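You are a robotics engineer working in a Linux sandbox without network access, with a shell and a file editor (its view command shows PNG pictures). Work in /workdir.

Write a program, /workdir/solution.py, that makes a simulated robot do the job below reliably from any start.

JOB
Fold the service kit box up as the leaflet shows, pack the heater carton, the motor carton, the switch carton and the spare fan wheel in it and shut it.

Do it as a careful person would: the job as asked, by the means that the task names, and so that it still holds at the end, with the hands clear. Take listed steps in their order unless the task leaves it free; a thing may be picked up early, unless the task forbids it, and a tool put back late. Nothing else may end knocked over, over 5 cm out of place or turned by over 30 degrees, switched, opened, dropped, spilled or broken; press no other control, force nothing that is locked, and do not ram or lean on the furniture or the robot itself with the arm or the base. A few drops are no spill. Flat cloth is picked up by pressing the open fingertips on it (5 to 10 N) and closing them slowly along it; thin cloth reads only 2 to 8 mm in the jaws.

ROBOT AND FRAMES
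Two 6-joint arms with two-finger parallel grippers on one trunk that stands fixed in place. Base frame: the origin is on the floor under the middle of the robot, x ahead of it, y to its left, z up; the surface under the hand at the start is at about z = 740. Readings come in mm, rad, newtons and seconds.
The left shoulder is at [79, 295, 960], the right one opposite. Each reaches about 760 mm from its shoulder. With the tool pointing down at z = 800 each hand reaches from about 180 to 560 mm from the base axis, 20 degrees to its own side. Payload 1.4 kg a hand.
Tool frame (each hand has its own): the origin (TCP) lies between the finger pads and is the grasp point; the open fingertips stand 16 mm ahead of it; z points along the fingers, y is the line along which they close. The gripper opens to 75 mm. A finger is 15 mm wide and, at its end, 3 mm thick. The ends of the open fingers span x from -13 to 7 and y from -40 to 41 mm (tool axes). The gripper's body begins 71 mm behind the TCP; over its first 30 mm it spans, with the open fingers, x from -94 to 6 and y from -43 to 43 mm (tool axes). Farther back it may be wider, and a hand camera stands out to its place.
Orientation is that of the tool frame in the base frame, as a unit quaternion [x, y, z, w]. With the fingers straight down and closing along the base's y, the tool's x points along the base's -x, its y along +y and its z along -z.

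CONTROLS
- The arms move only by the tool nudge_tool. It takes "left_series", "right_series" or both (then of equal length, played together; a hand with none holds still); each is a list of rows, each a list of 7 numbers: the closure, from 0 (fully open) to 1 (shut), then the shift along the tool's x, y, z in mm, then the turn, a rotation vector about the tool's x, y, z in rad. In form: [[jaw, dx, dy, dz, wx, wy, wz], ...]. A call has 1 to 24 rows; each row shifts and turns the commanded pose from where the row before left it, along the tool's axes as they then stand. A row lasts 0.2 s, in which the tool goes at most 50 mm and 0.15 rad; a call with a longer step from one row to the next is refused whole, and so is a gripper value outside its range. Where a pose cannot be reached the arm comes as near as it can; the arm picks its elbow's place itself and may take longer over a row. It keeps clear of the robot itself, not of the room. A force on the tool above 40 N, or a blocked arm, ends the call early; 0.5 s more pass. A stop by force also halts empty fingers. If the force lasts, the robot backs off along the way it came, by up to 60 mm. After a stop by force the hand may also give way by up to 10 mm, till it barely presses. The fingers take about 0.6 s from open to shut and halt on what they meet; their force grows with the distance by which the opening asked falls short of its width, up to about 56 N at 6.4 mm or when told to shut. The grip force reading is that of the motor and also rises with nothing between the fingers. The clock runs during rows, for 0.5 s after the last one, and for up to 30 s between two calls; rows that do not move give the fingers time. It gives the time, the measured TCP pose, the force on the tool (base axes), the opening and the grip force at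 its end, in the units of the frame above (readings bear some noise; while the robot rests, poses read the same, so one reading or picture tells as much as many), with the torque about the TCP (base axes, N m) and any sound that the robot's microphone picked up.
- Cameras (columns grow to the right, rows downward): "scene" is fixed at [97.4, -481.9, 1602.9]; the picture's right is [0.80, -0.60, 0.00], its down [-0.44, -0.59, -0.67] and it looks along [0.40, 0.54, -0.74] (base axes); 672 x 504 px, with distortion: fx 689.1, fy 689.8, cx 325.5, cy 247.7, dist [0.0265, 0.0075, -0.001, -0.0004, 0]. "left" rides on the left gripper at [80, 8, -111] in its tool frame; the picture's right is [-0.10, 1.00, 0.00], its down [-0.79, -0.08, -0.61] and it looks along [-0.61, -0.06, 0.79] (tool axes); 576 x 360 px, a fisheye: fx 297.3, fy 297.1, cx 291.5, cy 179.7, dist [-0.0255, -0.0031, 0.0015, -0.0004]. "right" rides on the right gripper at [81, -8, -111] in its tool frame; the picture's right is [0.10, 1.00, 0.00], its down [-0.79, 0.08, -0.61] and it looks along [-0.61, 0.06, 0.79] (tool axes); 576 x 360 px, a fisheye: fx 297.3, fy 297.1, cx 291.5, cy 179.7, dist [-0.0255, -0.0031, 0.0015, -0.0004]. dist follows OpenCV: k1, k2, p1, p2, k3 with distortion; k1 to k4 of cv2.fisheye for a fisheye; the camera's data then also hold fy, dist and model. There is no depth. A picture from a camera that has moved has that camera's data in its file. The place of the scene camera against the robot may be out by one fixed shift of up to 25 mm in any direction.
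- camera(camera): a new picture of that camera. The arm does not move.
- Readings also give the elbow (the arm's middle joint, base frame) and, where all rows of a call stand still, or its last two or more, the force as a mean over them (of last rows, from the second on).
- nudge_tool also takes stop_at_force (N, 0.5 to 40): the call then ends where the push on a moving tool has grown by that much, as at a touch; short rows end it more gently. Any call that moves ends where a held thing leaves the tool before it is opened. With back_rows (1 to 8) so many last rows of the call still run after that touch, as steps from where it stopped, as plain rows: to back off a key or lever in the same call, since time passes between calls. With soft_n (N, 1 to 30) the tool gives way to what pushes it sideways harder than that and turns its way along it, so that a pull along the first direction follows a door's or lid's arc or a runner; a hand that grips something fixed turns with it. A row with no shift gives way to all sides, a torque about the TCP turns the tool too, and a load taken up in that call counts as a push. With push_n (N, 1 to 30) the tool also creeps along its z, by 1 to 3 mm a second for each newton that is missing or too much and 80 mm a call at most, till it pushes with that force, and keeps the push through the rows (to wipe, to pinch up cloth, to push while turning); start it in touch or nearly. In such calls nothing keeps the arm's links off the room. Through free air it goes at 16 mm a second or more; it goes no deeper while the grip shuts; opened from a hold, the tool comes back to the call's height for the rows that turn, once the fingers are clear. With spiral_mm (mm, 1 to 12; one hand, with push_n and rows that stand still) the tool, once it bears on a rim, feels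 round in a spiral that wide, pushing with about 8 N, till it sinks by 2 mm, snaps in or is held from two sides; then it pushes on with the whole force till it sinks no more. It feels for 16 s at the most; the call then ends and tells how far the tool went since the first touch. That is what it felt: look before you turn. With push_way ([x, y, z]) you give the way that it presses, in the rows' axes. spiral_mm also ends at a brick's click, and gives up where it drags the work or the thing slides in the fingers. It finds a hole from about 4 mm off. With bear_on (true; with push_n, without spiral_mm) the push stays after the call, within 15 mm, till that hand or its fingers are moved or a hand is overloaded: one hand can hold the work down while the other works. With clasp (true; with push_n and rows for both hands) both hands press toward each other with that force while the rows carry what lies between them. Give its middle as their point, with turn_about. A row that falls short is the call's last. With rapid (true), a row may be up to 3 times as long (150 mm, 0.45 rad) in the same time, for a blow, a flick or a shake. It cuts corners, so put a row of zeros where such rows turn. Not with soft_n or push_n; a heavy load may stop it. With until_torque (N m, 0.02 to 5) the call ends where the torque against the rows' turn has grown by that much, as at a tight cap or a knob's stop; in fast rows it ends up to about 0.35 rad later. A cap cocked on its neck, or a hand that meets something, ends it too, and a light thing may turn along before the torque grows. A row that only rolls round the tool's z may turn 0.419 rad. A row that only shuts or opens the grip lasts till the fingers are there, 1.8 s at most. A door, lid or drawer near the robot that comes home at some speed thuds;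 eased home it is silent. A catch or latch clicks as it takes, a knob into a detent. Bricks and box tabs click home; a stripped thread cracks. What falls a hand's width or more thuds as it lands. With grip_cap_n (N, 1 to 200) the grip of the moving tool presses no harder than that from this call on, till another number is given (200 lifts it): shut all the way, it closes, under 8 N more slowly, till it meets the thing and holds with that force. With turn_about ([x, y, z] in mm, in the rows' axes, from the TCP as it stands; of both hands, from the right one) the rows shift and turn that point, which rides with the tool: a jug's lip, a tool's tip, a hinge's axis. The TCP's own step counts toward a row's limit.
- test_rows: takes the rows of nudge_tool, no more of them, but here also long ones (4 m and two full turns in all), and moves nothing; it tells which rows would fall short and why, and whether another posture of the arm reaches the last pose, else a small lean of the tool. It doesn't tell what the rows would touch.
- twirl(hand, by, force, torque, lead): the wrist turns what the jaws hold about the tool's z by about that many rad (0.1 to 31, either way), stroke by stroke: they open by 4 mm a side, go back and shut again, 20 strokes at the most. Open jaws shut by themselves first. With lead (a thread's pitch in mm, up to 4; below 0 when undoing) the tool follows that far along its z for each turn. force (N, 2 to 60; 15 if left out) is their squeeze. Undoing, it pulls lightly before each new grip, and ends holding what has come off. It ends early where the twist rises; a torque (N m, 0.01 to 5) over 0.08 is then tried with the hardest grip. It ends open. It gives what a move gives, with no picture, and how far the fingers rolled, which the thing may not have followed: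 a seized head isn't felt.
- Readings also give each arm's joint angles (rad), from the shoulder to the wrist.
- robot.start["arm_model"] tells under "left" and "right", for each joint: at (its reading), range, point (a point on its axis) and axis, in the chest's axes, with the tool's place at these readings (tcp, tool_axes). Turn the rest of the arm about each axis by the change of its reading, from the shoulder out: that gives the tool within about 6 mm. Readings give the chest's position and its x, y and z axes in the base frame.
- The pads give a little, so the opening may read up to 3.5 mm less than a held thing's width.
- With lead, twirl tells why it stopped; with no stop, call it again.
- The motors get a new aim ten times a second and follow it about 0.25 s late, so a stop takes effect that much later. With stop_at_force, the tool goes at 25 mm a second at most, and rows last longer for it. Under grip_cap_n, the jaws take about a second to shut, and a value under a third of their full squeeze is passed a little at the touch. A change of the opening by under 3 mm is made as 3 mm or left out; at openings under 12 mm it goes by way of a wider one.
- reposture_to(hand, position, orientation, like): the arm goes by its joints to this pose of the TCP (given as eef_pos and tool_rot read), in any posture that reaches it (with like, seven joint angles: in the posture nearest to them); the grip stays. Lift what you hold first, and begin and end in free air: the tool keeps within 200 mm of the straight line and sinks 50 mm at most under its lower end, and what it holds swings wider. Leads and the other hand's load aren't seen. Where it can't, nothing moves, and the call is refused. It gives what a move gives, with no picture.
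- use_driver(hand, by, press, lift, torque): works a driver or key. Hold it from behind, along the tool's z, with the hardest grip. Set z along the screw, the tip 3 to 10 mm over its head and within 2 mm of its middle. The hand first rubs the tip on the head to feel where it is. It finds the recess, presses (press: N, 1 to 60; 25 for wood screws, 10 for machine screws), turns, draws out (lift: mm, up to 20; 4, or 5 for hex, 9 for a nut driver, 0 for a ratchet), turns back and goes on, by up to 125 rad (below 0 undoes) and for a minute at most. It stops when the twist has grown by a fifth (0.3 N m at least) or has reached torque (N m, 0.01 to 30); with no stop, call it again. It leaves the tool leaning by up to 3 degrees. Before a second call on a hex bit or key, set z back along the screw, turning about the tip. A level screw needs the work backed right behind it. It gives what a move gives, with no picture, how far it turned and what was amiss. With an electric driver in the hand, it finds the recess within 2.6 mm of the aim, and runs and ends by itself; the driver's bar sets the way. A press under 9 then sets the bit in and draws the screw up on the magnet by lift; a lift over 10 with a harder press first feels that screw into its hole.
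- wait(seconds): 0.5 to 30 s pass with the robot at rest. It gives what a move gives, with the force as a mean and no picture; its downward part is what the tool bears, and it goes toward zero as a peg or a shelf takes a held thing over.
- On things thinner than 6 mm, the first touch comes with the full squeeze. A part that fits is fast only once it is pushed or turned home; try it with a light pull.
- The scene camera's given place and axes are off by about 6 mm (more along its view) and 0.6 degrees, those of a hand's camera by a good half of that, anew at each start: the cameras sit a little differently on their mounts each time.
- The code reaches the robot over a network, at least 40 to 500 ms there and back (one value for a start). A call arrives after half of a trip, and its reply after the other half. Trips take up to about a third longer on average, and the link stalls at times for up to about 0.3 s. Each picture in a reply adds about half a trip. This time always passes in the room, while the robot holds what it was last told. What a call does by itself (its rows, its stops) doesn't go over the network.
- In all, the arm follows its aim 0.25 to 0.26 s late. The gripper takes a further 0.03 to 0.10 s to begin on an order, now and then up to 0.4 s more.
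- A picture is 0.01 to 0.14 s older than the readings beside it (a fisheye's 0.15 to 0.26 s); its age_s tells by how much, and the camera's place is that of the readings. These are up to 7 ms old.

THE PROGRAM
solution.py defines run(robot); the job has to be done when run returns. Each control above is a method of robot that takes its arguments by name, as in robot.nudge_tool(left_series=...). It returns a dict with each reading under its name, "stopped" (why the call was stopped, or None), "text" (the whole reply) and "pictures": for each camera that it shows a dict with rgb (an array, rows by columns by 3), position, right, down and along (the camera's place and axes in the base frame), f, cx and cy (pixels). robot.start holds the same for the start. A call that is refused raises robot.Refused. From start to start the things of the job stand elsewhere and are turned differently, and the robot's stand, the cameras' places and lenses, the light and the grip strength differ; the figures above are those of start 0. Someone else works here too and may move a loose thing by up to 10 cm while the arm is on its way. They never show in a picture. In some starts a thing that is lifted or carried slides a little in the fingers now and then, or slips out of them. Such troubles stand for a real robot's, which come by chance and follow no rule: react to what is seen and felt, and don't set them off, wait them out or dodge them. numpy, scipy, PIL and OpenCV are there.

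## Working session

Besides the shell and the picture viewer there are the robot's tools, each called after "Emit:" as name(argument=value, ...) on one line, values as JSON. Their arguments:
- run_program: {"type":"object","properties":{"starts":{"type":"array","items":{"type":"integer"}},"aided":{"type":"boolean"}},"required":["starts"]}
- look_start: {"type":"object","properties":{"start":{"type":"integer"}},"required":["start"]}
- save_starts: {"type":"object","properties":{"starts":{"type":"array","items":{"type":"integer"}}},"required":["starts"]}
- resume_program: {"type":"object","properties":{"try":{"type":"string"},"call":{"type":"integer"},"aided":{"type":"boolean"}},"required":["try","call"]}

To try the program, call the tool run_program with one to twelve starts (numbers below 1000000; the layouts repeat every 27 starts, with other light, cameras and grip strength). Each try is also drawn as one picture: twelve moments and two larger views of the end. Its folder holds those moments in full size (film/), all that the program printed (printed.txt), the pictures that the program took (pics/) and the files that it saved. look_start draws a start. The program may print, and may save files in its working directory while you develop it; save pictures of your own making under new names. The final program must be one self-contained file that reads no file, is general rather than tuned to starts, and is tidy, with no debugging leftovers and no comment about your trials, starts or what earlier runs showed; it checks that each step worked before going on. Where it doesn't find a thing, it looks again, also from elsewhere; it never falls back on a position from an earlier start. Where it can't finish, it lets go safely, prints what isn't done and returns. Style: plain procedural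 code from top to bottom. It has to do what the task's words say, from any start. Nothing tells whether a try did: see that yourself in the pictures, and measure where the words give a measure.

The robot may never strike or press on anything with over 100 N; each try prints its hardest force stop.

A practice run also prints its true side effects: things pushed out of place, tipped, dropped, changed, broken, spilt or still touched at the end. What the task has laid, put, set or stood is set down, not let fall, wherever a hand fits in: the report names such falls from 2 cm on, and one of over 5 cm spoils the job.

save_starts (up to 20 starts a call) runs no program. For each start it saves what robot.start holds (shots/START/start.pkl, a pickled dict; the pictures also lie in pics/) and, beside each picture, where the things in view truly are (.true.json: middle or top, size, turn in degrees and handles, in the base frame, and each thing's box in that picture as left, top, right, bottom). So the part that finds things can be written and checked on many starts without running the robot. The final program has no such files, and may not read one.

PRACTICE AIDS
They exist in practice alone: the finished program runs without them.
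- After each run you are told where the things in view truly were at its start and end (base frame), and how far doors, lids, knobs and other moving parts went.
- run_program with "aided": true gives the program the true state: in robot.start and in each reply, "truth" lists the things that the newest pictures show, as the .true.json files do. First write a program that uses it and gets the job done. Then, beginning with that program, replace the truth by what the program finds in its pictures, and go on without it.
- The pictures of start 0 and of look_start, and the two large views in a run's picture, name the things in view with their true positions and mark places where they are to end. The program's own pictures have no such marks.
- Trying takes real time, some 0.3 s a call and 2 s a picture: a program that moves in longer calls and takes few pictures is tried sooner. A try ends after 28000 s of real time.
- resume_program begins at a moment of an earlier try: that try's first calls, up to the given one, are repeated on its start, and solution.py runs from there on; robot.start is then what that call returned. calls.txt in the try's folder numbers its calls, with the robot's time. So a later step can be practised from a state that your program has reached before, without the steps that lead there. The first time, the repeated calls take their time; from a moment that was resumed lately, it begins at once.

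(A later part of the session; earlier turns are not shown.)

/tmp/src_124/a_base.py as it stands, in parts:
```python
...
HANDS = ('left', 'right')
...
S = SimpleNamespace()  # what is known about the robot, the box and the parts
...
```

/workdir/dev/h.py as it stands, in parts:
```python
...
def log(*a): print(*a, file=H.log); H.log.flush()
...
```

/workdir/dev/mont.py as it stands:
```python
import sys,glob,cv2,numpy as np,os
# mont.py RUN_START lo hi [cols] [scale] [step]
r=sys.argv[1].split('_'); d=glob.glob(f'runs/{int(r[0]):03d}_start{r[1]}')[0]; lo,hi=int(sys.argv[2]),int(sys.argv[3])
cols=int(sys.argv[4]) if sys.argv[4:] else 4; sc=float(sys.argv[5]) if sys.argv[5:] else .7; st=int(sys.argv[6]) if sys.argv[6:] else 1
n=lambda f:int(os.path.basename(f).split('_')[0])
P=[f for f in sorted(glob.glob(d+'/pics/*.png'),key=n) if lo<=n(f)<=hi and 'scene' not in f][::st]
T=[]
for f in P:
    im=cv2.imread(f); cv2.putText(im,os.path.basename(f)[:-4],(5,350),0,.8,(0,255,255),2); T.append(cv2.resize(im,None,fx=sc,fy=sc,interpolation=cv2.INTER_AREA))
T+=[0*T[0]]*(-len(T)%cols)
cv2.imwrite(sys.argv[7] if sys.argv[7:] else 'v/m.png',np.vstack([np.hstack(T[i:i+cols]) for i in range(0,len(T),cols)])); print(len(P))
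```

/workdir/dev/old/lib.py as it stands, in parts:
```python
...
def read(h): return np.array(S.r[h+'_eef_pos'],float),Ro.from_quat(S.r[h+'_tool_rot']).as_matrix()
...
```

```bash
cd /workdir && cat src/f_pack.py src/g_run.py
```

```text
# ---------------------------------------------------------------- moving the parts

def grips(name):
    """Ways to take a part: height of the TCP over its foot and tool axes in its frame, width, penalty."""
    length, width, height = S.sizes[name]
    for heading in range(0, 360, 30 if name == WHEEL else 180 if length > 60 else 90):
        lengthwise = heading % 180 == 90
        for pitch in range(-60, 61, 15):
            R = turn(UP, heading) @ turn(EY, pitch) @ frame(-UP, EX)
            lowest = min((R @ [x, 0, TIP])[2] for x in (-7, 5))
            grip = max(.35 * height - 2, 4) - lowest, R
            yield grip, length if lengthwise else width, abs(pitch) / 300 + .03 * lengthwise


def grip_aim(pose, grip, width):
    R = turn(UP, pose[3]) @ grip[1]
    return Aim(pose[:3] + UP * grip[0] + TIP * R[:, 2], R, min(75, width))


def carry_options(name, goals, packing=False):
    """`goals` are poses with a penalty each."""
    pose, candidates = S.parts[name], []
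    for hand, (grip, width, penalty) in itertools.product(HANDS, grips(name)):
        take = grip_aim(pose, grip, width + (8 if in_tray(pose[None, :3]) else 30))
        if freedom(hand, take) > .06 and card_gap(hand_points(*take[:3])) > 0:
            for goal, cost in goals:
                put = grip_aim(goal, grip, width + (6 if packing else 20))
                candidates.append((hand, [clear_of(take, 45, 35), take, clear_of(put, 80), put], penalty + cost,
                                   (grip, width, goal)))
    return ranked(candidates, [name, 'floor'], gap=2 if packing else None)


def set_down(hand):
    """Lower what the hand carries until it rests on what is below, and let go."""
    here, held = actual(hand), S.carried[1]
    S.carried = None
    if opening(hand) > 10:
        drop = (here.p + held @ here.R.T)[:, 2].min() - TABLE
        go(hand, [clear_of(here, -drop)], step=6)
        set_jaws(hand, opening(hand) + 10)


def see_again(name, hand):
    """Look at a part on the way to it. One that was missed before and then found in the same place is still there,
    but does not stand out from what is behind it."""
    known = S.parts[name]
    if not see_part(name, [snap(hand)]):
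        missed, S.missed = S.missed, known
        if np.linalg.norm((known - missed)[:2]) > 25:
            raise Trouble(f'the {name} is no longer there')
        S.parts[name] = known


def take_up(name, option):
    """Close in on a part, looking at it on the way, and grip it gently."""
    hand, grip, take, lead = option.hand, option.shape[0], option.aims[1], 0
    travel(hand, option.aims[0])
    for up, back, allowed in ((18, 14, 20), (0, 0, 8)):
        see_again(name, hand)
        planned, take = take, grip_aim(S.parts[name], grip, take.width)
        if np.linalg.norm(take.p - planned.p) > allowed or freedom(hand, take) < 0:
            raise Trouble(f'the {name} has been moved')
        lead = follow(hand, [clear_of(take, up, back)], lead, step=10)
    set_jaws(hand, 0, 6, grip_cap_n=12)
    S.carried = hand, (part_points(name, S.parts.pop(name)) - take.p) @ take.R


def way_into_tray(name, hand, grip, goal):
    """Look at the box and at how a part sits in the fingers, and plan its way in.
    It goes down well clear of the back ears, and then slides up to them."""
    before, view = S.pose, look(hand)
    goal = moved_with_box(goal, before)
    put = grip_aim(goal, grip, 0)
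    held = actual(hand).p - put.p + goal[:3]
    merit, seen, _ = sight_part(name, [view], held[2])
    if merit > .3 and name != WHEEL:
        put = put._replace(p=put.p - np.clip(seen[:3] - held, -15, 15))
    origin, axes = box_frame()
    entry = put._replace(p=put.p - axes[:, 1] * max(0, ((part_points(name, goal) - origin) @ axes[:, 1]).max() - 50))
    return goal, [clear_of(entry, 45), clear_of(entry, 15), clear_of(put, 2), put]


def carry(name, option, packing=False):
    hand, (grip, width, goal) = option.hand, option.shape

    def check_grip():
        if abs(opening(hand) - width + 1.5) > 6:
            raise Trouble(f'the {name} is not in the fingers')

    take_up(name, option)
    check_grip()
    go(hand, [clear_of(actual(hand), 25, 10, 0)], step=10)
    check_grip()
    put = grip_aim(goal, grip, 0)
    travel(hand, clear_of(put, 62 if packing else 25, width=None), step=20)
    check_grip()
    goal, way = way_into_tray(name, hand, grip, goal) if packing else (goal, [clear_of(put, 15), put])
    trace(hand, way, step=8)
    check_grip()
    S.carried, S.parts[name] = None, goal
    set_jaws(hand, width + (6 if packing else 20))
    go(hand, [clear_of(S.aim[hand], 10, 15), clear_of(S.aim[hand], 55, 25)], step=10)
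    see_part(name, [look(hand) if packing else snap(hand)])
    finish(hand)


def rake(name, tried):
    """Draw a part nearer that is beyond the grip's reach, with the shut fingers hooked over its far edge."""
    def plan(hand, lean, roll):
        pose, half = S.parts[name], np.array(S.sizes[name]) / 2
        out = unit((pose[:3] - shoulder(hand)) * (1, 1, 0))
        edge = pose[:3] + out / abs(out @ turn(UP, pose[3]) / half).max() + UP * 2 * half[2]
        hook = Aim(edge + 9 * out - UP, pointing(hand, edge, lean, 0, roll), 0, -3 * UP)
        drawn = hook._replace(p=hook.p - 80 * out)
        return [clear_of(hook, 50, 35, 75), clear_of(hook, 16), hook, drawn, clear_of(drawn, 50)]

    shapes = itertools.product(HANDS, range(35, 71, 5), (90, -90))
    _, hand, aims, shape = choose(ranked(((shape[0], plan(*shape), shape[1] / 300, shape) for shape in shapes),
                                         [name], gap=10), tried // 2)
    travel(hand, aims[0])
    before = S.parts[name]
    see_again(name, hand)
    if np.linalg.norm((S.parts[name] - before)[:2]) > 30:
        raise Trouble(f'the {name} has been moved')
    aims = plan(*shape)
    lead = trace(hand, [aims[0]._replace(width=0), aims[1]], step=10)
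    follow(hand, aims[2:], lead * (1, 1, 0), step=6)
    S.parts[name][:2] += (aims[3].p - aims[2].p)[:2]
    go(hand, [clear_of(aims[4], back=35, width=75)])
    see_part(name, [snap(hand)])
    finish(hand)


def gap_to_blank(points):
    """Distance on the table from all that the flat blank covers on its way to the working place."""
    way = offset_to(work_pose(FOLDING))
    gaps = []
    for share in np.linspace(0, 1, 6):
        origin, axes = box_frame(S.pose + way * share)
        gaps += [outside(((points - origin) @ axes)[:, :2], panel.outline).min() for panel in PANELS.values()]
    return min(gaps)


def park(name, tried):
    """Set a part down on a free piece of the table beside the box, where it is easy to take again."""
    goals = []
    for x, y, heading in itertools.product(range(380, 601, 55), range(-550, 551, 50), range(0, 180, 45)):
        goal = np.array([x, y, TABLE, heading])
        points = part_points(name, goal)
        if abs(y) > 200 and table_is_free(points) and part_gap(points, [name]) > 38 and gap_to_blank(points) > 55:
            distance = np.linalg.norm(goal[:2] - S.parts[name][:2])
            cost = distance / 3000 + abs(wrap(heading, 180)) / 900 + abs(x - 470) / 1500
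            goals += [(goal, cost), (goal + (0, 0, 0, 180), cost)]
    options = carry_options(name, sorted(goals, key=lambda goal: goal[1])[:80])
    if not options and S.parts[name][0] > 560:
        rake(name, tried)
    else:
        carry(name, choose(options, tried // 2))


def handle(task, name, done, act):
    """Work on a part until the task is done, and look for it whenever it is lost from sight."""
    insist(task, lambda: name in S.parts and done(part_points(name, S.parts[name])),
           lambda tried: act(name, tried) if name in S.parts else find_part(name), 12)


def clear_table():
    for name in PARTS:
        handle(f'move the {name} out of the way', name, lambda points: gap_to_blank(points) > 40, park)


def in_tray(points, margin=0):
    """Whether points lie within the tray, clear of where the wings and the flap come down."""
    origin, axes = box_frame()
    x, y, _ = ((points - origin) @ axes).T
    return S.latched and abs(x).max() < 70 - margin and -49 + margin < y.min() and y.max() < 66 - margin


def free_places(name, tried):
    """The best poses in the tray for a part, a wider choice with each try. It goes near its own place and clear of
    the others, or, if the floor is full, on top of one that leaves room under the lid."""
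    places = []
    for x, y, heading in itertools.product(range(-58, 59, 4), range(-32, 49, 4), (0, 90)):
        pose = np.r_[in_box([x, y, CARD], np.eye(3)).p, S.pose[2] - 90 + heading]
        points = part_points(name, pose)
        gap = part_gap(points, [name])
        if in_tray(points, 4) and gap > 3:
            away = np.subtract((x, y, heading), PARTS[name].place) * (1, 1, .3)
            places.append((np.linalg.norm(away) - 2 * min(gap, 10), pose))
    for below in S.parts:
        pose = S.parts[below] + (0, 0, S.sizes[below][2], 0)
        points = part_points(name, pose)
        if below != name and in_tray(points, 4) and points[:, 2].max() < TABLE + 47:
            places.append((0, pose))
    places.sort(key=lambda place: place[0])
    return [pose for cost, pose in places[:5 + 10 * tried] if cost < places[0][0] + 5 + 10 * tried]


def pack(name, tried):
    """Carry a part into the tray, or, if no grip suits both places, to where it can be gripped anew."""
    for place in free_places(name, tried):
        goals = [(place + (0, 0, 0, more), 0) for more in range(0, 360, 30 if name == WHEEL else 180)]
        options = carry_options(name, goals, packing=True)
        if options and options[0].score > -.1:
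            return carry(name, choose(options, tried // 3), packing=True)
    park(name, tried)


# ---------------------------------------------------------------- shutting the lid

def leaning(lean, side):
    """Fingers down, closing along the box's y, and leaning toward the lid."""
    return turn(EX, lean) @ turn(EY, side) @ frame(-UP, EX)


def fork_aim(side, width):
    """Open fingers astride the front wall: they keep the tray from sliding and tipping."""
    return in_box([0, -64.5, 38], leaning(30, side), width)


def horn_aim(side, y, height, push=0):
    """Shut fingers as a shoehorn that bends the flap in and leads it past the front wall."""
    R = leaning(24, side)
    p = np.array([0, y - 2.5, height - (SHUT_FINGERS @ R[2]).min()])
    return in_box(p, R, 0, EY * push if push else None, p + [0, -3, 18])


def flap_aim(R0, back, lid, flap, width):
    axes, shift = folded(bent({'back': back, 'lid': lid, 'flap': flap}))['flap']
    return in_box(shift + axes @ [0, 268, CARD / 2], axes @ turn(EX, -90) @ R0, width)


def lid_aim(side, back, lid, lean, reach=50, load=1, more=0, gap=0, stop=0, wider=0):
    """One fingertip on the lid, `reach` from its crease; the other finger behind the back wall."""
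    R, across = leaning(-lean, side), turn(EX, -lean) @ EY
    rest = max(S.lid_rest, .6 * max(0, lid - 25)) - 7
    push = load * (380 * np.radians(max(0, lid - rest)) + more) / reach + .01
    p, _, _, force, _ = to_box(push_aim('lid', {'back': back, 'lid': lid}, (0, 118 + reach), R, push, gap,
                                        one_finger(R, across)))
    behind = np.array([0, sin(back), -cos(back)])
    width = np.clip((2.5 - (p - PANELS['back'].hinge) @ behind) / (across @ behind) + wider, 45, 72)
    width = np.clip((p[2] - 9) / sin(lean), 0, width)  # the lower finger stays off the table
    return in_box(p + across * width / 2, R, width, force - EY * stop, p + across * width * stop / (push + stop))


def lift_lid(tried):
    """Lift the lid by its flap, so that it stays off the table and a finger gets under it."""
    def plan(R0):
        start = flap_aim(R0, S.angles['back'], S.angles['lid'], S.angles['flap'] + 5, 40)
        return [clear_of(start, back=60), start, flap_aim(R0, 52, 16, 40, 3)]

    _, hand, aims, R0 = choose(ranked((S.lid_hand, plan(R0), abs(lean) / 200, R0) for lean in range(-24, 25, 8)
                                      for R0 in (upright('flap', lean, 1), upright('flap', lean, -1))), tried // 2)
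    travel(hand, aims[0])
    look(hand, ['flap'])
    go(hand, plan(R0)[:2], step=12)
    set_jaws(hand, 0, 5, grip_cap_n=40)
    if not 1 < opening(hand) < 8:
        raise Trouble('the flap is not between the fingers')
    go(hand, [flap_aim(R0, *angles, 0) for angles in ((15, 4, 58), (30, 9, 52), (42, 13, 46), (52, 16, 40))],
       step=12, spin=.1)
    free = flap_aim(R0, 18, 7, 52, 34)
    go(hand, [flap_aim(R0, 38, 12, 50, 0), free._replace(width=0), free, free, clear_of(free, back=60)],
       step=12, spin=.1)
    S.angles.update(back=20, lid=5)
    look(hand, ['back', 'flap'])


# Back wall, lid, lean of the hand and its reach along the lid, on the way over the tray.
LID_WAY = ((32, 11, 50, 105), (48, 16, 48, 85), (54, 19, 44, 50), (66, 24, 42, 50), (78, 31, 40, 50),
           (87, 40, 40, 50), (89, 52, 38, 50), (89, 61, 36, 50))
# Place and push of the shoehorn, and the lid's angle and the extra torque on it, as the flap goes in.
TUCK_WAY = ((-72, 70, 1, 65, 0), (-60, 70, 3, 65, 0), (-50, 70, 4.5, 65, 0), (-49, 68, 4.5, 66, 30),
            (-49, 57, 4.5, 73, 130), (-50, 47, 4, 79, 260), (-53, 46, 2.5, 82, 380), (-55, 46, 1.5, 84, 450))


def swing_lid_over(tried):
    """Get a finger under the lid and swing it over until its flap hangs above the front wall."""
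    def plan(side):
        back, lid = S.angles['back'], S.angles['lid']
        way = [lid_aim(side, max(back, angles[0]), max(lid, angles[1]), *angles[2:], wider=30 * (lid > 20))
               for angles in LID_WAY if angles[0] > back + 5]  # a lid that is bent already does not lift the back wall
        touch = lid_aim(side, back, lid, np.interp(back + lid, [40, 90], [52, 44]),
                        np.interp(back + lid, [40, 90], [112, 70]), load=0, wider=30 * (lid > 20))
        start = Aim(touch.p + box_frame()[1] @ EY * 40, touch.R, touch.width)
        return [clear_of(start, 110), start, touch] + way

    _, hand, aims, side = choose(ranked((S.lid_hand, plan(side), abs(side) / 200, side)
                                        for side in (-20, -10, 0, 10, 20)), tried // 2)
    travel(hand, aims[0])
    go(hand, aims[1:2], step=12, grip_cap_n=200)
    go(hand, aims[2:5], step=8)
    for aim in aims[5:]:
        go(hand, [aim] * 2, step=8)
    S.angles.update(back=88, lid=61)
    return side


def tuck_flap(tried):
    """Swing the lid over with one hand, while the other steadies the tray and then leads the flap in."""
    front, back = other(S.lid_hand), S.lid_hand
    _, _, aims, side = choose(ranked(
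        (front, [clear_of(fork_aim(side, 45), back=70), fork_aim(side, 45), horn_aim(side, -125, 80),
                 horn_aim(side, -49, 46, 5)], abs(side) / 200, side) for side in (-20, -10, 0, 10, 20)))
    travel(front, aims[0])
    look(front)
    go(front, [fork_aim(side, 45)], step=10)
    trace(front, [fork_aim(side, 21)] * 2, step=8)
    if S.angles['back'] + S.angles['lid'] < 18:
        lift_lid(tried)
    lid_side = swing_lid_over(tried)
    fork = clear_of(S.aim[front], width=30)
    go(front, [fork, clear_of(fork, back=25), horn_aim(side, -125, 80)], step=8)
    go(back, [lid_aim(lid_side, 88, 65, 34)] * 2, step=8)
    S.angles.update(lid=66, flap=55)
    look(front)
    lead = follow(front, [horn_aim(side, -100, 70)], gain=.7, step=8)
    for y, height, push, lid, more in TUCK_WAY:
        horn = horn_aim(side, y, height, push)
        move({front: [horn._replace(p=horn.p + lead)] * 2,
              back: [lid_aim(lid_side, 88, lid, 34, more=more, stop=push / 3)] * 2}, step=6)
        lead = lead + .6 * (horn.p - actual(front).p)
    move({front: [horn_aim(side, -57, 52), horn_aim(side, -64, 64), horn_aim(side, -110, 80)],
          back: [lid_aim(lid_side, 88, 84, 32, more=300)] * 3}, step=6)
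    press_lid(lid_side)


def press_lid(side):
    away = lid_aim(side, 89, 90, 28, load=0, gap=30)
    go(S.lid_hand, [lid_aim(side, 89, 88, 28, more=200)] * 3, step=6)
    go(S.lid_hand, [lid_aim(side, 89, 90, 28, load=0), away, clear_of(away, 60)], step=6)
    S.angles.update(back=88, lid=90, flap=86)
    go_home(S.lid_hand)
    review(['back', 'lid'])
    if S.trust < .6:
        S.angles.update(back=50, lid=35, flap=60)
        review(['back', 'lid'])


def shut_lid(tried):
    S.lid_rest = min(50, S.angles['lid'])
    if S.angles['back'] + S.angles['lid'] < 155:
        return tuck_flap(tried)
    touch = lid_aim(0, S.angles['back'], S.angles['lid'], 30, load=0)
    travel(S.lid_hand, clear_of(touch, 80))
    go(S.lid_hand, [touch], step=8)
    press_lid(0)


def is_shut():
    return S.trust > .6 and S.angles['back'] > 80 and S.angles['back'] + S.angles['lid'] > 172


# ---------------------------------------------------------------- the job

def begin(robot):
    S.robot, S.reply, S.carried, S.clicked, S.latched = robot, robot.start, None, False, False
    S.errors, S.usual_errors, S.sightings = *({hand: np.zeros(9) for hand in HANDS} for _ in range(2)), []
    S.sent = {hand: reading(hand) for hand in HANDS}
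    S.aim = {hand: actual(hand)._replace(width=75) for hand in HANDS}
    S.jaws = dict.fromkeys(HANDS, 0.)
    S.mount = {hand: given_mount(hand) for hand in HANDS}
    S.pose, S.place, S.mirror, S.angles = np.array([450., 0, -90]), None, 1, dict.fromkeys(PANELS, 0.)
    S.creased, S.parts, S.sizes = {}, {}, {name: part.size for name, part in PARTS.items()}
    S.gains, S.missed = {hand: np.ones(3) for hand in HANDS}, np.zeros(4)


def raise_side(name, tried):
    ratchet(choose(scoop_options(name, (0, -35, 35), HANDS), tried), 60)


def raise_inner_wall(name, tried):
    ratchet(choose(scoop_options(name, (0, -15, 15), HANDS, (42, 36)), tried), 22)


def raise_lid_panel(name, tried):
    offsets = (0, -35, 35) if name == 'flap' else (0, 14)
    ratchet(with_hold(scoop_options(name, offsets, [S.lid_hand]), TRAY_SPOTS, tried), 58)


def raise_first_side():
    """The first side is the handle by which the blank is brought to the working place."""
    scores = [max([-1] + [option.score for option in scoop_options(name, (0, -35, 35), HANDS)]) for name in SIDES]
    fold_to(SIDES[np.argmax(scores)], 52, raise_side)
    work_at(FOLDING, 15)
    insist('measure the blank at the working place', lambda: S.sightings[1:], lambda _: calibrate(), 3)


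def fold_sides():
    fold_to('inner', 17, raise_inner_wall)  # later the ears would be in the gripper's way
    for name in SIDES:
        fold_to(name, 52, raise_side)
    for name in SIDES:
        fold_to(name, 69, crease_side, wanted=90)


def fold_ears():
    for name in BACK_EARS + FRONT_EARS:
        fold_to(name, 70, fold_ear)
    for name in SIDES:
        fold_to(name, 68, nudge_side, wanted=74)


def fold_front_wall():
    work_on_box('lock the front wall', lambda: S.latched, roll_front_wall)
    for name in BACK_EARS:
        fold_to(name, 83, lambda name, tried: fold_ear(name, tried, 172), wanted=88)


def fold_back_wall():
    work_at(TIPPING, 15)
    work_on_box('fold the back wall', lambda: S.angles['back'] > 20, crease_back_wall)
    work_on_box('lay the lid flat', lambda: S.angles['back'] < 9, flatten_lid)


def fold_wings_and_flap():
    for name, place in zip(WINGS, (TIPPING, SHUTTING)):
        work_at(place, 15)
        fold_to(name, 52, raise_lid_panel)
        fold_to(name, 92, iron_wing, wanted=130)
    fold_to('flap', 52, raise_lid_panel)
    for name, place in zip(WINGS, (TIPPING, SHUTTING)):
        if S.angles[name] < 87:  # a crease goes on springing back for a while
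            work_at(place, 15)
            fold_to(name, 90, iron_wing)


def pack_parts():
    for name in PARTS:
        handle(f'pack the {name}', name, in_tray, pack)


def shut_box():
    centre_box(SHUTTING, 25)
    insist('shut the lid', is_shut, shut_lid, 5)


STEPS = (('find the blank and the parts', survey),
         ('clear the table round the blank', clear_table),
         ('raise the first side', raise_first_side),
         ('fold the sides', fold_sides),
         ('fold the ears', fold_ears),
         ('fold the front wall', fold_front_wall),
         ('fold the back wall', fold_back_wall),
         ('fold the wings and the flap', fold_wings_and_flap),
         ('pack the parts', pack_parts),
         ('shut the box', shut_box))


def run(robot):
    begin(robot)
    for index, (_, step) in enumerate(STEPS):
        try:
            step()
        except (Trouble, GiveUp) as reason:
            back_off()
            print(f'Stopped ({reason}). Not done: ' + ', '.join(task for task, _ in STEPS[index:]) + '.')
            return
    print('The box is folded, packed and shut.')
```

```bash
cd /workdir && cat dev/h.py dev/mk.sh && cat src/a_base.py src/b_box.py
```

```text
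# ================================================================ development harness
import pickle, sys, time
H = SimpleNamespace(n=0, truth={}, off=np.zeros(2), shown={}, bx='', data=[], views=[], step=0)
def log(*a): print(*a, file=H.log); H.log.flush()
def I(v): return ','.join(str(int(round(x))) for x in v)
def tname(n):
    e = {'near': 'right' if S.mirror > 0 else 'left', 'far': 'left' if S.mirror > 0 else 'right'}
    w = n.split()
    if w[0] in e: return e[w[0]] + ' ' + ' '.join(w[1:]).replace('wing', 'lid wing')
    return {'front': 'front wall', 'top': 'wall top', 'inner': 'inner wall', 'back': 'back wall', 'lid': 'lid', 'flap': 'lid flap', 'floor': '?'}[n]
def sn(n): return ''.join(w[0] for w in n.split()).upper() if ' ' in n else n
def tangles(): return {n: H.truth[tname(n)]['now'] for n in PANELS if tname(n) in H.truth}
def tpose():
    b = H.truth.get('service kit box')
    return b and np.array([*(b['centre'][:2] + H.off), wrap(b['yaw'] + 90)])
def tpart(n):
    t = H.truth.get(n)
    return t and np.array([*(t['centre'][:2] + H.off), t['foot_top_z'][0], t['yaw']])
def keep(r):
    if r.get('truth') is not None:
        H.fresh = {t['name'].replace('service kit box ', ''): t for t in r['truth']}; H.truth.update(H.fresh)
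def where():
    f = sys._getframe(2); out = []
    while f:
        n = f.f_code.co_name
        if n not in ('move', 'go', 'follow', 'trace', 'creep', '<genexpr>', 'set_jaws', 'call', '<lambda>', 'insist', 'fold_to', 'attempt', 'work_on_box', 'logged', 'run', '<module>', 'h_call', 'h_see_box', 'h_see_part') and f.f_code.co_filename == __file__: out.append(f'{n}:{f.f_lineno}' if not out else n)
        f = f.f_back
    return '<'.join(out[:2])
_call = call
def h_call(control, **kw):
    r = _call(control, **kw); H.n += 1; keep(r)
    if control == 'test_rows':
        if 'fall short' in r['text']: log('   no:', r['text'][:110].replace('\n', ' '))
    elif control == 'wait': pass
    elif control != 'camera':
        hs = ''
        for h in HANDS:
            if h + '_series' in kw:
                a = actual(h); ax = box_frame()[1]
                hs += f" {h[0]}:{I(to_box(a).p)} e{I((a.p - S.aim[h].p) @ ax)} F{I(r[h + '_force'] @ ax)} o{opening(h):.0f} g{r[h + '_finger_force']:.0f}"
        ex = [l for l in r['text'].split('\n') if not l.startswith(('time_s', 'left_', 'right_', 'chest', 'left joints allow', 'right joints allow', 'stopped in row', 'stops so far'))]
        ch = ''
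        if H.aided:
            T = tangles(); ch = ' '.join(f'{sn(n)}={v:.0f}' for n, v in T.items() if abs(v - H.shown.get(n, 0)) > 1.5); H.shown.update({n: v for n, v in T.items() if abs(v - H.shown.get(n, 0)) > 1.5})
        log(f"#{H.n} {where()}{hs} | {ch}" + (f" STOP {r['stopped'][:150]}" if r['stopped'] else '') + ''.join(' >> ' + l[:150] for l in ex))
        if FILM and any(w in where() for w in FILM): r2 = _call('camera', camera='scene'); H.n += 1; keep(r2)
    else: H.views.append((H.n, r['pictures'][kw['camera']]))
    return r
call = h_call
def pack_views(views): return [(v.hand, v.q, v.n, v.lens, v.jpg) for v in views]
_snap = snap
def snap(hand):
    v = _snap(hand); v.n = H.n; v.jpg = cv2.imencode('.png', H.views.pop()[1]['rgb'])[1]; return v
def record(kind, views, **more):
    H.data.append(dict(kind=kind, n=H.n, where=where(), views=pack_views(views), state={k: ({h: tuple(m) for h, m in S.mount.items()} if k == 'mount' else pickle.loads(pickle.dumps(getattr(S, k, None)))) for k in ('pose', 'angles', 'mirror', 'errors', 'mount', 'parts', 'carried', 'latched')},
                       tpose=tpose() if H.aided else None, tangles=tangles() if H.aided else None, tparts={n: tpart(n) for n in PARTS} if H.aided else None, **more))
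    with open('data.pkl', 'ab') as f: pickle.dump(H.data.pop(), f)
_see_box = see_box
def h_see_box(views, unsure=()):
    record('box', views, unsure=list(unsure)); old = dict(S.angles); t0 = time.process_time()
    cams = _see_box(views, unsure)
    msg = ''
    if H.aided:
        T = tangles(); tp = tpose()
        if SEE:
            d = np.r_[S.pose[:2] - tp[:2], wrap(S.pose[2] - tp[2])]; bad = ' '.join(f'{sn(n)}={S.angles[n]:.0f}/{v:.0f}' for n, v in T.items() if abs(S.angles[n] - v) > 5)
            msg = f' err {np.round(d, 1).tolist()} {bad}' + (' BAD' if abs(d).max() > 4 or any(abs(S.angles[n] - v) > 10 for n, v in T.items()) else '')
        if SEE < 2: S.pose = tp; S.angles.update(T)
    log(f"   SEE#{H.n} {where()} {I(S.pose)}", ' '.join(f'{sn(n)}={v:.0f}' for n, v in S.angles.items() if abs(v - old[n]) > 3 or n in unsure and len(unsure) < 6) + msg + (' tip ' + I((cams[0].p - cams[0].R @ S.mount[views[0].hand].R.T @ S.mount[views[0].hand].p - actual(views[0].hand).p) @ box_frame()[1]) if len(views) == 1 else ''))
    return cams
see_box = h_see_box
_see_part = see_part
def h_see_part(name, views):
    record('part', views, name=name); ok = None; msg = ''
    if SEE or not H.aided: ok = _see_part(name, views)
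    if H.aided and tpart(name) is not None:
        t = tpart(name)
        if ok and SEE: msg = f'err {np.round(np.r_[S.parts[name][:3] - t[:3], wrap(S.parts[name][3] - t[3], 180)], 1).tolist()}'
        elif SEE: msg = 'BAD'
        if SEE < 2: S.parts[name] = t; ok = True
    log('   PART', name, ok and I(S.parts[name]), ok and I(to_box(Aim(S.parts[name][:3], np.eye(3))).p), msg)
    return ok
see_part = h_see_part
_calibrate = calibrate
def calibrate():
    log('   blank', I(S.pose)); _calibrate()
    if H.aided: H.off = np.zeros(2); H.off = (S.pose - tpose())[:2]
    log('   CAL', np.round(S.pose, 1), 'off', np.round(H.off, 1), H.aided and tpose()[2], *[f'{I(np.degrees(S.errors[h][:6]) * 10)}/{I(S.errors[h][6:])}' for h in HANDS])
_fit_blank = fit_blank
def fit_blank(view, poses):
    record('blank', [view], poses=poses); f = _fit_blank(view, poses); log('   fit', view.hand, round(f[0]), I(f[2])); return f
_choose, _with_hold = choose, with_hold
def describe(o): return f'{o.hand} {o.score:.2f} ' + ' '.join(str(x) for x in (o.shape if isinstance(o.shape, tuple) else ()) if not isinstance(x, (np.ndarray, tuple))) + f' z{I(100 * to_box(o.aims[1]).R[:, 2])} x{I(100 * to_box(o.aims[1]).R[:, 0])}'
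def choose(options, skip=0):
    o = _choose(options, skip); log('   OPT', where(), describe(o), len(options)); return o
def with_hold(options, spots, skip=0):
    o = _with_hold(options, spots, skip); log('   OPT', where(), describe(o), len(options), 'hold', I(to_box(S.aim[other(o.hand)]).p[:2])); return o
_insist = insist
def insist(task, done, act, tries=4, anyway=False):
    def logged(k):
        dump(f'c{H.n}'); log(f'=== {task} try {k} (call {H.n}, step {H.step})')
        try: act(k)
        except Trouble as t:
            log('   TROUBLE', t)
            if HALT: raise RuntimeError('halt')
            raise
    _insist(task, done, logged, tries, anyway)
def dump(name):
    d = {k: v for k, v in vars(S).items() if k not in ('robot', 'reply', 'first_views')}
    d = {k: ({h: tuple(a) for h, a in v.items()} if k in ('aim', 'mount') else v) for k, v in d.items()}
    pickle.dump((d, H.n, H.off, H.step, H.truth, pack_views(getattr(S, 'first_views', []))), open(f'state_{name}.pkl', 'wb'))
def unpack_view(hand, q, n, lens, png):
    v = as_view(hand, q, dict(zip(('f', 'fy', 'cx', 'cy', 'dist'), lens), rgb=cv2.imdecode(png, 1))); v.n, v.jpg = n, png; return v
_print = print
def run(robot):
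    H.log = open('log.txt', 'w'); H.aided = robot.start.get('truth') is not None; keep(robot.start)
    if STATE:
        import base64
        d, H.n, H.off, H.step, H.truth, fv = pickle.loads(base64.b64decode(STATE)); vars(S).update(d); S.robot, S.reply = robot, robot.start; S.place = d.get('place'); S.creased = d.get('creased', {}); S.trust = d.get('trust', 2); S.edges = d.get('edges', (-600, 420)); S.sightings = d.get('sightings', [1]); S.usual_errors = d.get('usual_errors', dict(S.errors)); S.sizes = d.get('sizes') or {n: p.size for n, p in PARTS.items()}
        S.aim = {h: Aim(*a) for h, a in S.aim.items()}; S.mount = {h: Aim(*a) for h, a in S.mount.items()}; S.first_views = [unpack_view(*v) for v in fv]
    else: begin(robot)
    try:
        if 'prepare' in globals(): prepare()
        if 'experiment' in globals(): return experiment()
        for H.step in range(H.step, min(UNTIL, len(STEPS))):
            dump(f'c{H.n}'); log(f'##### step {H.step} {STEPS[H.step][0]} (call {H.n}) t={S.reply["time_s"]:.0f}')
            STEPS[H.step][1]()
        H.step += 1; dump(f'c{H.n}'); log('##### END', H.n, f't={S.reply["time_s"]:.0f}')
        if UNTIL > 10: call('wait', seconds=20); review(['back', 'lid'])
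    except (Trouble, GiveUp, RuntimeError) as e: log('##### FAILED', repr(e)); call('camera', camera='scene')
    except Exception:
        import traceback; log(traceback.format_exc()[-1200:])
#!/bin/bash
# mk.sh "SEE=0;UNTIL=99;HALT=0;FILM=()" [RUN[_start] call] [exp.py]
cd /workdir; cat src/[a-g]_*.py > solution.py; [ "$1" = final ] && exit
echo "SEE=0;UNTIL=99;HALT=0;FILM=();STATE=None;$1" >> solution.py
if [ -n "$2" ]; then python3 - $2 $3 >> solution.py <<'P'
import sys,glob,base64
r=sys.argv[1].split('_'); d=glob.glob(f'runs/{int(r[0]):03d}_start'+(r[1] if r[1:] else '*'))[0]; print('STATE=',repr(base64.b64encode(open(f'{d}/state_c{sys.argv[2]}.pkl','rb').read()).decode()))
P
fi
cat dev/h.py $4 >> solution.py; python3 -c "import solution"
"""Fold the service kit box, pack the four parts into it and shut it.

Lengths are in mm, forces in N and angles in degrees (joint angles in rad). The hand cameras do all the seeing.
The box frame has its origin under the middle of the floor panel, y toward the lid, z up and x toward the robot;
where the lid points to the robot's left it is a mirrored frame, so that one set of moves serves both ways round.
"""
import itertools
import re
from collections import namedtuple
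from types import SimpleNamespace

import cv2
import numpy as np
from scipy.ndimage import gaussian_filter, map_coordinates
from scipy.optimize import least_squares
from scipy.spatial.distance import cdist
from scipy.spatial.transform import Rotation

HANDS = ('left', 'right')
SIDE = {'left': 1, 'right': -1}
EX, EY, UP = np.eye(3)
TABLE = 740.
S = SimpleNamespace()  # what is known about the robot, the box and the parts


class Trouble(Exception):
    """A step went wrong and may be tried again."""


class GiveUp(Exception):
    """A step cannot be finished."""


# ---------------------------------------------------------------- geometry

def unit(v):
    return np.asarray(v, float) / np.linalg.norm(v)


def cross(a, b):
    return np.array([a[1] * b[2] - a[2] * b[1], a[2] * b[0] - a[0] * b[2], a[0] * b[1] - a[1] * b[0]])


def rotation(vector):
    return cv2.Rodrigues(np.asarray(vector, float))[0]


def turn(axis, degrees):
    return rotation(np.radians(degrees) * axis)


def turn_vector(R):
    return Rotation.from_matrix(R).as_rotvec()


def frame(z, x):
    z = unit(z)
    x = unit(x - z * (x @ z))
    return np.array([x, cross(z, x), z]).T


def sin(degrees):
    return np.sin(np.radians(degrees))


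def cos(degrees):
    return np.cos(np.radians(degrees))


def wrap(degrees, period=360):
    return (degrees + period / 2) % period - period / 2


def outside(points, outline):
    """Distance of plane points from a convex, counter-clockwise outline; 0 within it."""
    edges = np.roll(outline, -1, 0) - outline
    offsets = points[:, None] - outline
    along = np.clip((offsets * edges).sum(2) / (edges * edges).sum(1), 0, 1)
    beyond = (offsets[..., 0] * edges[:, 1] > offsets[..., 1] * edges[:, 0]).any(1)
    return beyond * np.linalg.norm(offsets - along[..., None] * edges, axis=2).min(1)


# ---------------------------------------------------------------- the arms

LOW = np.array([-2.58, -1.536, 0.035, -1.536, -1.536, -2.059])
HIGH = np.array([2.58, 2.059, 3.054, 1.536, 1.536, 2.059])
STIFFNESS = np.array([80., 80, 80, 10, 10, 10])  # N m per rad
UPPER_ARM, FOREARM, WRIST, ELBOW_OFFSET = 264., 252.3, 74., 0.2402
TIP = 16.  # poses are those of the point between the fingertips, this far ahead of the TCP
WRIST_TO_TIP = np.array([44.4, 0, 182.2])


def shoulder(hand):
    return np.array([60., 300. * SIDE[hand], 960.])


def inverse(hand, p, R):
    """Joint angles for a pose, and how much farther the arm could stretch."""
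    wrist = p - R @ WRIST_TO_TIP - shoulder(hand)
    yaw = np.arctan2(wrist[1], wrist[0])
    out = np.array([np.cos(yaw), np.sin(yaw), 0])
    across, z = cross(UP, out), R[:, 2]
    pitch = np.arctan2(z @ out, z[2]) % (2 * np.pi)
    link = np.sin(pitch) * out + np.cos(pitch) * UP
    x = cross(across, link)
    span = wrist - WRIST * link - 20 * out
    length = np.linalg.norm(span)
    bend = np.arccos(np.clip((length ** 2 - UPPER_ARM ** 2 - FOREARM ** 2) / (2 * UPPER_ARM * FOREARM), -1, 1))
    lift = np.arctan2(span @ out, span[2]) - np.arctan2(FOREARM * np.sin(bend), UPPER_ARM + FOREARM * np.cos(bend))
    elbow = bend + ELBOW_OFFSET
    roll = np.arctan2(R[:, 0] @ cross(z, x), R[:, 0] @ x)
    q = np.array([-yaw, lift, elbow, pitch - lift - elbow, np.arcsin(np.clip(z @ across, -1, 1)), -roll])
    return q, UPPER_ARM + FOREARM - length


def forward(hand, q):
    """Pose of the fingertips, and the axis and place of each joint."""
    out = np.array([np.cos(q[0]), -np.sin(q[0]), 0])
    across = cross(UP, out)
    links = [np.sin(a) * out + np.cos(a) * UP for a in (q[1], q[1] + q[2] - ELBOW_OFFSET, q[1] + q[2] + q[3])]
    places = np.cumsum([shoulder(hand), 20 * out, UPPER_ARM * links[0], FOREARM * links[1], WRIST * links[2],
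                        np.zeros(3)], 0)
    swivel = cross(across, links[2])
    z = links[2] * np.cos(q[4]) + across * np.sin(q[4])
    x = swivel * np.cos(q[5]) - cross(z, swivel) * np.sin(q[5])
    R = np.array([x, cross(z, x), z]).T
    return places[5] + R @ WRIST_TO_TIP, R, np.array([-UP, across, across, across, -swivel, -z]), places


def sag(q):
    """How far the links give under the arm's own weight beyond what the motors read, joint by joint."""
    upper, fore, hand = np.sin([q[1], q[1] + q[2] - ELBOW_OFFSET, q[1] + q[2] + q[3]])
    return np.array([0, .018 * (upper + .6 * fore + .18 * hand) - .029, .01, .014 * hand, 0, 0])


def finger_points(step):
    """Surface of one finger in tool axes, with its pad at y = 0 and its back toward +y."""
    depths = [0, 8, 16, 26, 36, 46, 56, 66, 80]
    points = []
    for depth in np.arange(0, 80.1, step):
        thickness = np.interp(depth, depths, [2.8, 4.2, 5.6, 7.5, 11.5, 16, 20, 24, 24])
        edge = -np.interp(depth, depths, [5, 13, 19, 25, 31, 38, 45, 54, 70])
        points += [(5, thickness, -depth), (edge / 2, thickness, -depth), (edge, .7 * thickness, -depth)]
    return np.array(points)


def hand_model():
    """Points on the hand; the fourth column is the share of the opening by which a point moves."""
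    finger = finger_points(10)
    points = [(x, side * y * back, z, side / 2) for x, y, z in finger for side in (1, -1) for back in (0, 1)]
    points += [(x, y, z, 0) for x in np.linspace(-94, 6, 6) for y in np.linspace(-46, 46, 6) for z in (-87, -117)]
    points += [(36 * cos(a) - 44, 36 * sin(a), -z, 0) for z in (136, 161, 186, 211) for a in range(0, 360, 36)]
    points += [(x, 0, -141, 0) for x in (10, 30, 50)]
    points += [(x, y, z, 0) for x in (68, 88, 108) for y in (-26, 0, 26) for z in (-157, -137, -117)]
    return np.array(points)


HAND = hand_model()
SHUT_FINGERS = np.vstack([finger_points(2)[:99] * [1, side, 1] for side in (1, -1)])
# Balls round the forearm (0), the two wrist links (1, 2) and the hand (3): link, centre, radius.
BALLS = np.array([
    (0, 0, 0, -200, 30), (0, 0, 0, -144, 30), (0, 0, 0, -80, 26), (1, 0, 0, -67, 49), (1, -75, -8, -16, 26),
    (1, -85, -13, 19, 13), (1, -85, 19, -15, 15), (1, -81, 13, 14, 17), (1, -50, 0, -2, 32), (2, -2, 0, 4, 36),
    (2, 0, 0, 60, 22), (3, -95, -52, -79, 12), (3, -95, 54, -82, 12), (3, -50, -50, -81, 9), (3, -50, 57, -71, 11),
    (3, -7, -64, -81, 7), (3, -3, 65, -81, 7), (3, -50, 0, -54, 12), (3, -8, 0, -26, 12), (3, 4, 0, -8, 15),
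    (3, 93, 0, -143, 10), (3, 87, 0, -120, 7), (3, 35, 0, -133, 9)])


def hand_points(p, R, width):
    return p + (HAND[:, :3] + np.outer(HAND[:, 3], width * EY)) @ R.T


def arm_balls(hand, p, R):
    _, _, axes, places = forward(hand, inverse(hand, p, R)[0])
    across, swivel = axes[1], -axes[4]
    links = [frame(places[3] - places[2], cross(across, places[3] - places[2])),
             frame(places[4] - places[3], swivel), frame(R[:, 2], swivel), R]
    link = BALLS[:, 0]
    centres = np.array([places[3], places[4], places[4], p])[link]
    return np.c_[centres + np.einsum('kij,kj->ki', np.array(links)[link], BALLS[:, 1:4]), BALLS[:, 4]]


def apart(balls, others):
    return (cdist(balls[:, :3], others[:, :3]) - balls[:, 3, None] - others[:, 3]).min()


# ---------------------------------------------------------------- the box and the parts

Panel = namedtuple('Panel', 'parent hinge out length outline')
CARD = 3.
ENDS = {'near': 1, 'far': -1}


def blank_model():
    """The panels as they lie in the flat blank; each one folds up about its hinge."""
    panels = {}

    def add(name, parent, hinge, out, corners):
        outline = cv2.convexHull(np.float32(corners))[:, 0].astype(float)
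        length = ((outline - hinge) @ out[:2]).max()
        panels[name] = Panel(parent, np.array([*hinge, CARD / 2]), out, length, outline)

    for name, parent, start, end, widths in (
            ('floor', None, -69, 69, (86.5, 86.5)), ('front', 'floor', -69, -118, (87.5, 87.5)),
            ('top', 'front', -118, -125, (82.5, 82.5)), ('inner', 'top', -125, -170, (82, 80)),
            ('back', 'floor', 69, 118, (85.5, 85.5)), ('lid', 'back', 118, 246, (82, 82)),
            ('flap', 'lid', 246, 286, (77, 65.5))):
        corners = [(sign * x, y) for x, y in zip(widths, (start, end)) for sign in (1, -1)]
        add(name, parent, (0, start), EY * np.sign(end - start), corners)
    for end, sign in ENDS.items():
        for name, parent, hinge, out, corners in (
                ('side', 'floor', (86.5, 0), EX, [(86.5, -65.5), (135, -65.5), (135, 65.5), (86.5, 65.5)]),
                ('front ear', end + ' side', (106.5, -65.5), -EY,
                 [(89, -124), (123, -124), (133.5, -103), (133.5, -65.5), (89, -65.5)]),
                ('back ear', end + ' side', (106.5, 65.5), EY,
                 [(89, 65.5), (133.5, 65.5), (133.5, 101), (123, 122), (89, 122)]),
                ('wing', 'lid', (82, 196), EX,
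                 [(82, 124), (91, 127), (101, 135), (112, 150), (122, 169), (122, 224), (82, 239)])):
            add(f'{end} {name}', parent, np.multiply(hinge, (sign, 1)), out * (sign, 1, 1),
                np.multiply(corners, (sign, 1)))
    return panels


PANELS = blank_model()
SIDES, FRONT_EARS, BACK_EARS, WINGS = ([f'{end} {name}' for end in ENDS]
                                       for name in ('side', 'front ear', 'back ear', 'wing'))
LOCKED = {'front': 89, 'top': 86, 'inner': 94, **dict.fromkeys(SIDES + FRONT_EARS, 90)}  # by the front wall's tabs
# In the order of packing: size, place in the box (x, y, turn), and colour by log(red/green) and log(green/blue).
Part = namedtuple('Part', 'size place colour')
WHEEL = 'spare fan wheel'
PARTS = {
    'heater carton': Part((100, 34, 26), (-46, 8, 90), lambda warm, yellow: (warm - yellow / 2 > .2) & (yellow > .08)),
    'motor carton': Part((58, 32, 26), (18, 32, 0), lambda warm, yellow: (warm < -.1) & (yellow < -.12)),
    'switch carton': Part((48, 28, 22), (-2, -20, 90), lambda warm, yellow: (warm > .15) & (yellow < -.12)),
    WHEEL: Part((42, 42, 16), (42, -20, 0), lambda warm, yellow: (abs(warm - .05) < .15) & (abs(yellow - .1) < .2))}


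def hinge_axis(name):
    return cross(PANELS[name].out, UP)


def folded(angles):
    """Rotation and shift that take each panel from the flat blank to its place at these hinge angles."""
    places = {'floor': (np.eye(3), np.zeros(3))}
    for name, panel in PANELS.items():
        if panel.parent:
            axes, shift = places[panel.parent]
            R = turn(hinge_axis(name), angles[name])
            places[name] = axes @ R, shift + axes @ (panel.hinge - R @ panel.hinge)
    return places


def bent(changes):
    return {**S.angles, **changes}


def box_frame(pose=None):
    """Origin and axes of the box frame; a pose is x, y and the heading of the lid."""
    x, y, heading = S.pose if pose is None else pose
    return np.array([x, y, TABLE]), turn(UP, heading - 90) * (S.mirror, 1, 1)


def moved_with_box(pose, before):
    """The pose of a part in the tray, from its pose when the box stood at `before`."""
    origin, axes = box_frame(before)
    return np.r_[in_box((pose[:3] - origin) @ axes, axes).p, pose[3] + S.pose[2] - before[2]]


def card_gap(points, ignore=()):
    origin, axes = box_frame()
    points = (points - origin) @ axes
    gap = 40.
    for name, (R, shift) in folded(S.angles).items():
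        near = (points - shift) @ R - UP * CARD / 2
        near = near[abs(near[:, 2]) < gap]
        if name not in ignore and len(near):
            gap = min(gap, np.hypot(outside(near[:, :2], PANELS[name].outline), near[:, 2]).min() - CARD / 2)
    return gap


def part_points(name, pose):
    """Points all over a part; its pose is x, y, the height of its foot and its heading."""
    size = np.array(S.sizes[name])
    grid = np.array(list(itertools.product(*(np.linspace(-1, 1, length // 15 + 2) for length in size))))
    if name == WHEEL:
        grid[:, :2] /= np.maximum(1, np.hypot(*grid[:, :2].T))[:, None]
    return (grid + UP) * size / 2 @ turn(UP, pose[3]).T + pose[:3]


def part_gap(points, ignore=()):
    gap = 40.
    for name, pose in S.parts.items():
        if name not in ignore:
            half = np.array(S.sizes[name]) / 2
            beyond = abs((points - pose[:3]) @ turn(UP, pose[3]) - UP * half[2]) - half
            gap = min(gap, np.linalg.norm(np.maximum(beyond, 0), axis=1).min())
    return gap
```

```bash
cd /workdir && grep -n "balanced\|S.gains\|def as_view\|def snap\|first_views" src/*.py && sed -n '/^def as_view/,/^def snap/p' src/d_vision.py && sed -n '/^def balanced/,/^$/p' src/d_vision.py && sed -n '/^def survey/,/^$/p' src/d_vision.py
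```

```text
src/d_vision.py:14:def as_view(hand, q, picture):
src/d_vision.py:16:    image = gaussian_filter(np.float32(picture['rgb'] * S.gains[hand]), (.6, .6, 0))
src/d_vision.py:26:def balanced(views):
src/d_vision.py:33:            S.gains[hand] *= np.exp([.25 - np.median(warm[card]), 0, np.median(yellow[card]) - .36])
src/d_vision.py:37:def snap(hand):
src/d_vision.py:461:    for view in S.first_views:
src/d_vision.py:473:    bare = np.max([sample(view.table + view.card, project(view, camera_of(view), points)) for view in S.first_views], 0)
src/d_vision.py:526:        views, fits = balanced(scan_table(shift)), []
src/d_vision.py:591:        S.pose, S.first_views = find_blank()
src/d_vision.py:599:        see_part(name, S.first_views)
src/g_run.py:12:    S.gains, S.missed = {hand: np.ones(3) for hand in HANDS}, np.zeros(4)
def as_view(hand, q, picture):
    """A picture with the joint readings that go with it, and with maps of where it shows card and table."""
    image = gaussian_filter(np.float32(picture['rgb'] * S.gains[hand]), (.6, .6, 0))
    red, green, blue = np.log(image + 6).transpose(2, 0, 1)
    lit, warm, yellow = ramp(image.max(2), 22, 36), red - green, green - blue
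    return SimpleNamespace(
        hand=hand, q=q, picture=picture, image=image, lens=[picture[key] for key in ('f', 'fy', 'cx', 'cy', 'dist')],
        warmth=image[..., 0] - image[..., 1], shade=red, warm=warm, yellow=yellow,
        card=lit * ramp(warm, .08, .16) * ramp(warm - yellow / 2, .23, .17) * ramp(yellow, .12, .22),
        table=lit * ramp(-warm, .12, .25) * ramp(yellow, -.02, .06))


def balanced(views):
    """Set each camera's gains so that the card in these pictures has its usual colour, and give the pictures anew."""
    for hand in HANDS:
        warm, yellow, red = np.hstack([(view.warm, view.yellow, view.image[..., 0])
                                       for view in views if view.hand == hand])
        card = (warm > 0) & (warm < .45) & (yellow > .22) & (red > 70)
        if card.mean() > .04:
            S.gains[hand] *= np.exp([.25 - np.median(warm[card]), 0, np.median(yellow[card]) - .36])
    return [as_view(view.hand, view.q, view.picture) for view in views]


def snap(hand):
def balanced(views):
    """Set each camera's gains so that the card in these pictures has its usual colour, and give the pictures anew."""
    for hand in HANDS:
        warm, yellow, red = np.hstack([(view.warm, view.yellow, view.image[..., 0])
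                                       for view in views if view.hand == hand])
        card = (warm > 0) & (warm < .45) & (yellow > .22) & (red > 70)
        if card.mean() > .04:
            S.gains[hand] *= np.exp([.25 - np.median(warm[card]), 0, np.median(yellow[card]) - .36])
    return [as_view(view.hand, view.q, view.picture) for view in views]

def survey():
    def locate(_):
        S.pose, S.first_views = find_blank()
        calibrate()
```

```bash
cd /workdir && python3 dev/mont.py 128_175 540 910 4 .7; cat runs/128_start175/printed.txt | tail -20
```

```text
20
Could not move the switch carton out of the way this time: the switch carton is no longer there
Could not fold the far side this time: stopped in row 24 (left hand): the arm was blocked (hand on something outside); the commanded pose is now the measured one
Could not lock the front wall this time: the inner wall does not give way
Could not lock the front wall this time: the inner wall does not give way
Could not lock the front wall this time: the inner wall does not give way
Could not lock the front wall this time: the inner wall does not give way
Could not lock the front wall this time: the inner wall does not give way
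Could not lock the front wall this time: the inner wall does not give way
Stopped (lock the front wall). Not done: fold the front wall, fold the back wall, fold the wings and the flap, pack the parts, shut the box.
```

```bash
cd /workdir && python3 - <<'E'
s=open('dev/h.py').read()
s=s.replace("def record(kind,","""_balanced = balanced
def balanced(views):
    out = _balanced(views)
    for a, b in zip(out, views): a.n, a.jpg = b.n, b.jpg
    log('   GAINS', {h: np.round(g, 2).tolist() for h, g in S.gains.items()})
    return out
def record(kind,""",1)
s=s.replace("S.robot, S.reply = robot, robot.start; S.place","S.robot, S.reply = robot, robot.start; S.gains = d.get('gains') or {h: np.ones(3) for h in HANDS}; S.missed = d.get('missed', np.zeros(4)); S.place",1)
open('dev/h.py','w').write(s)
E
dev/mk.sh "SEE=2;HALT=0;UNTIL=99;FILM=()"; echo built
```

```text
built
```

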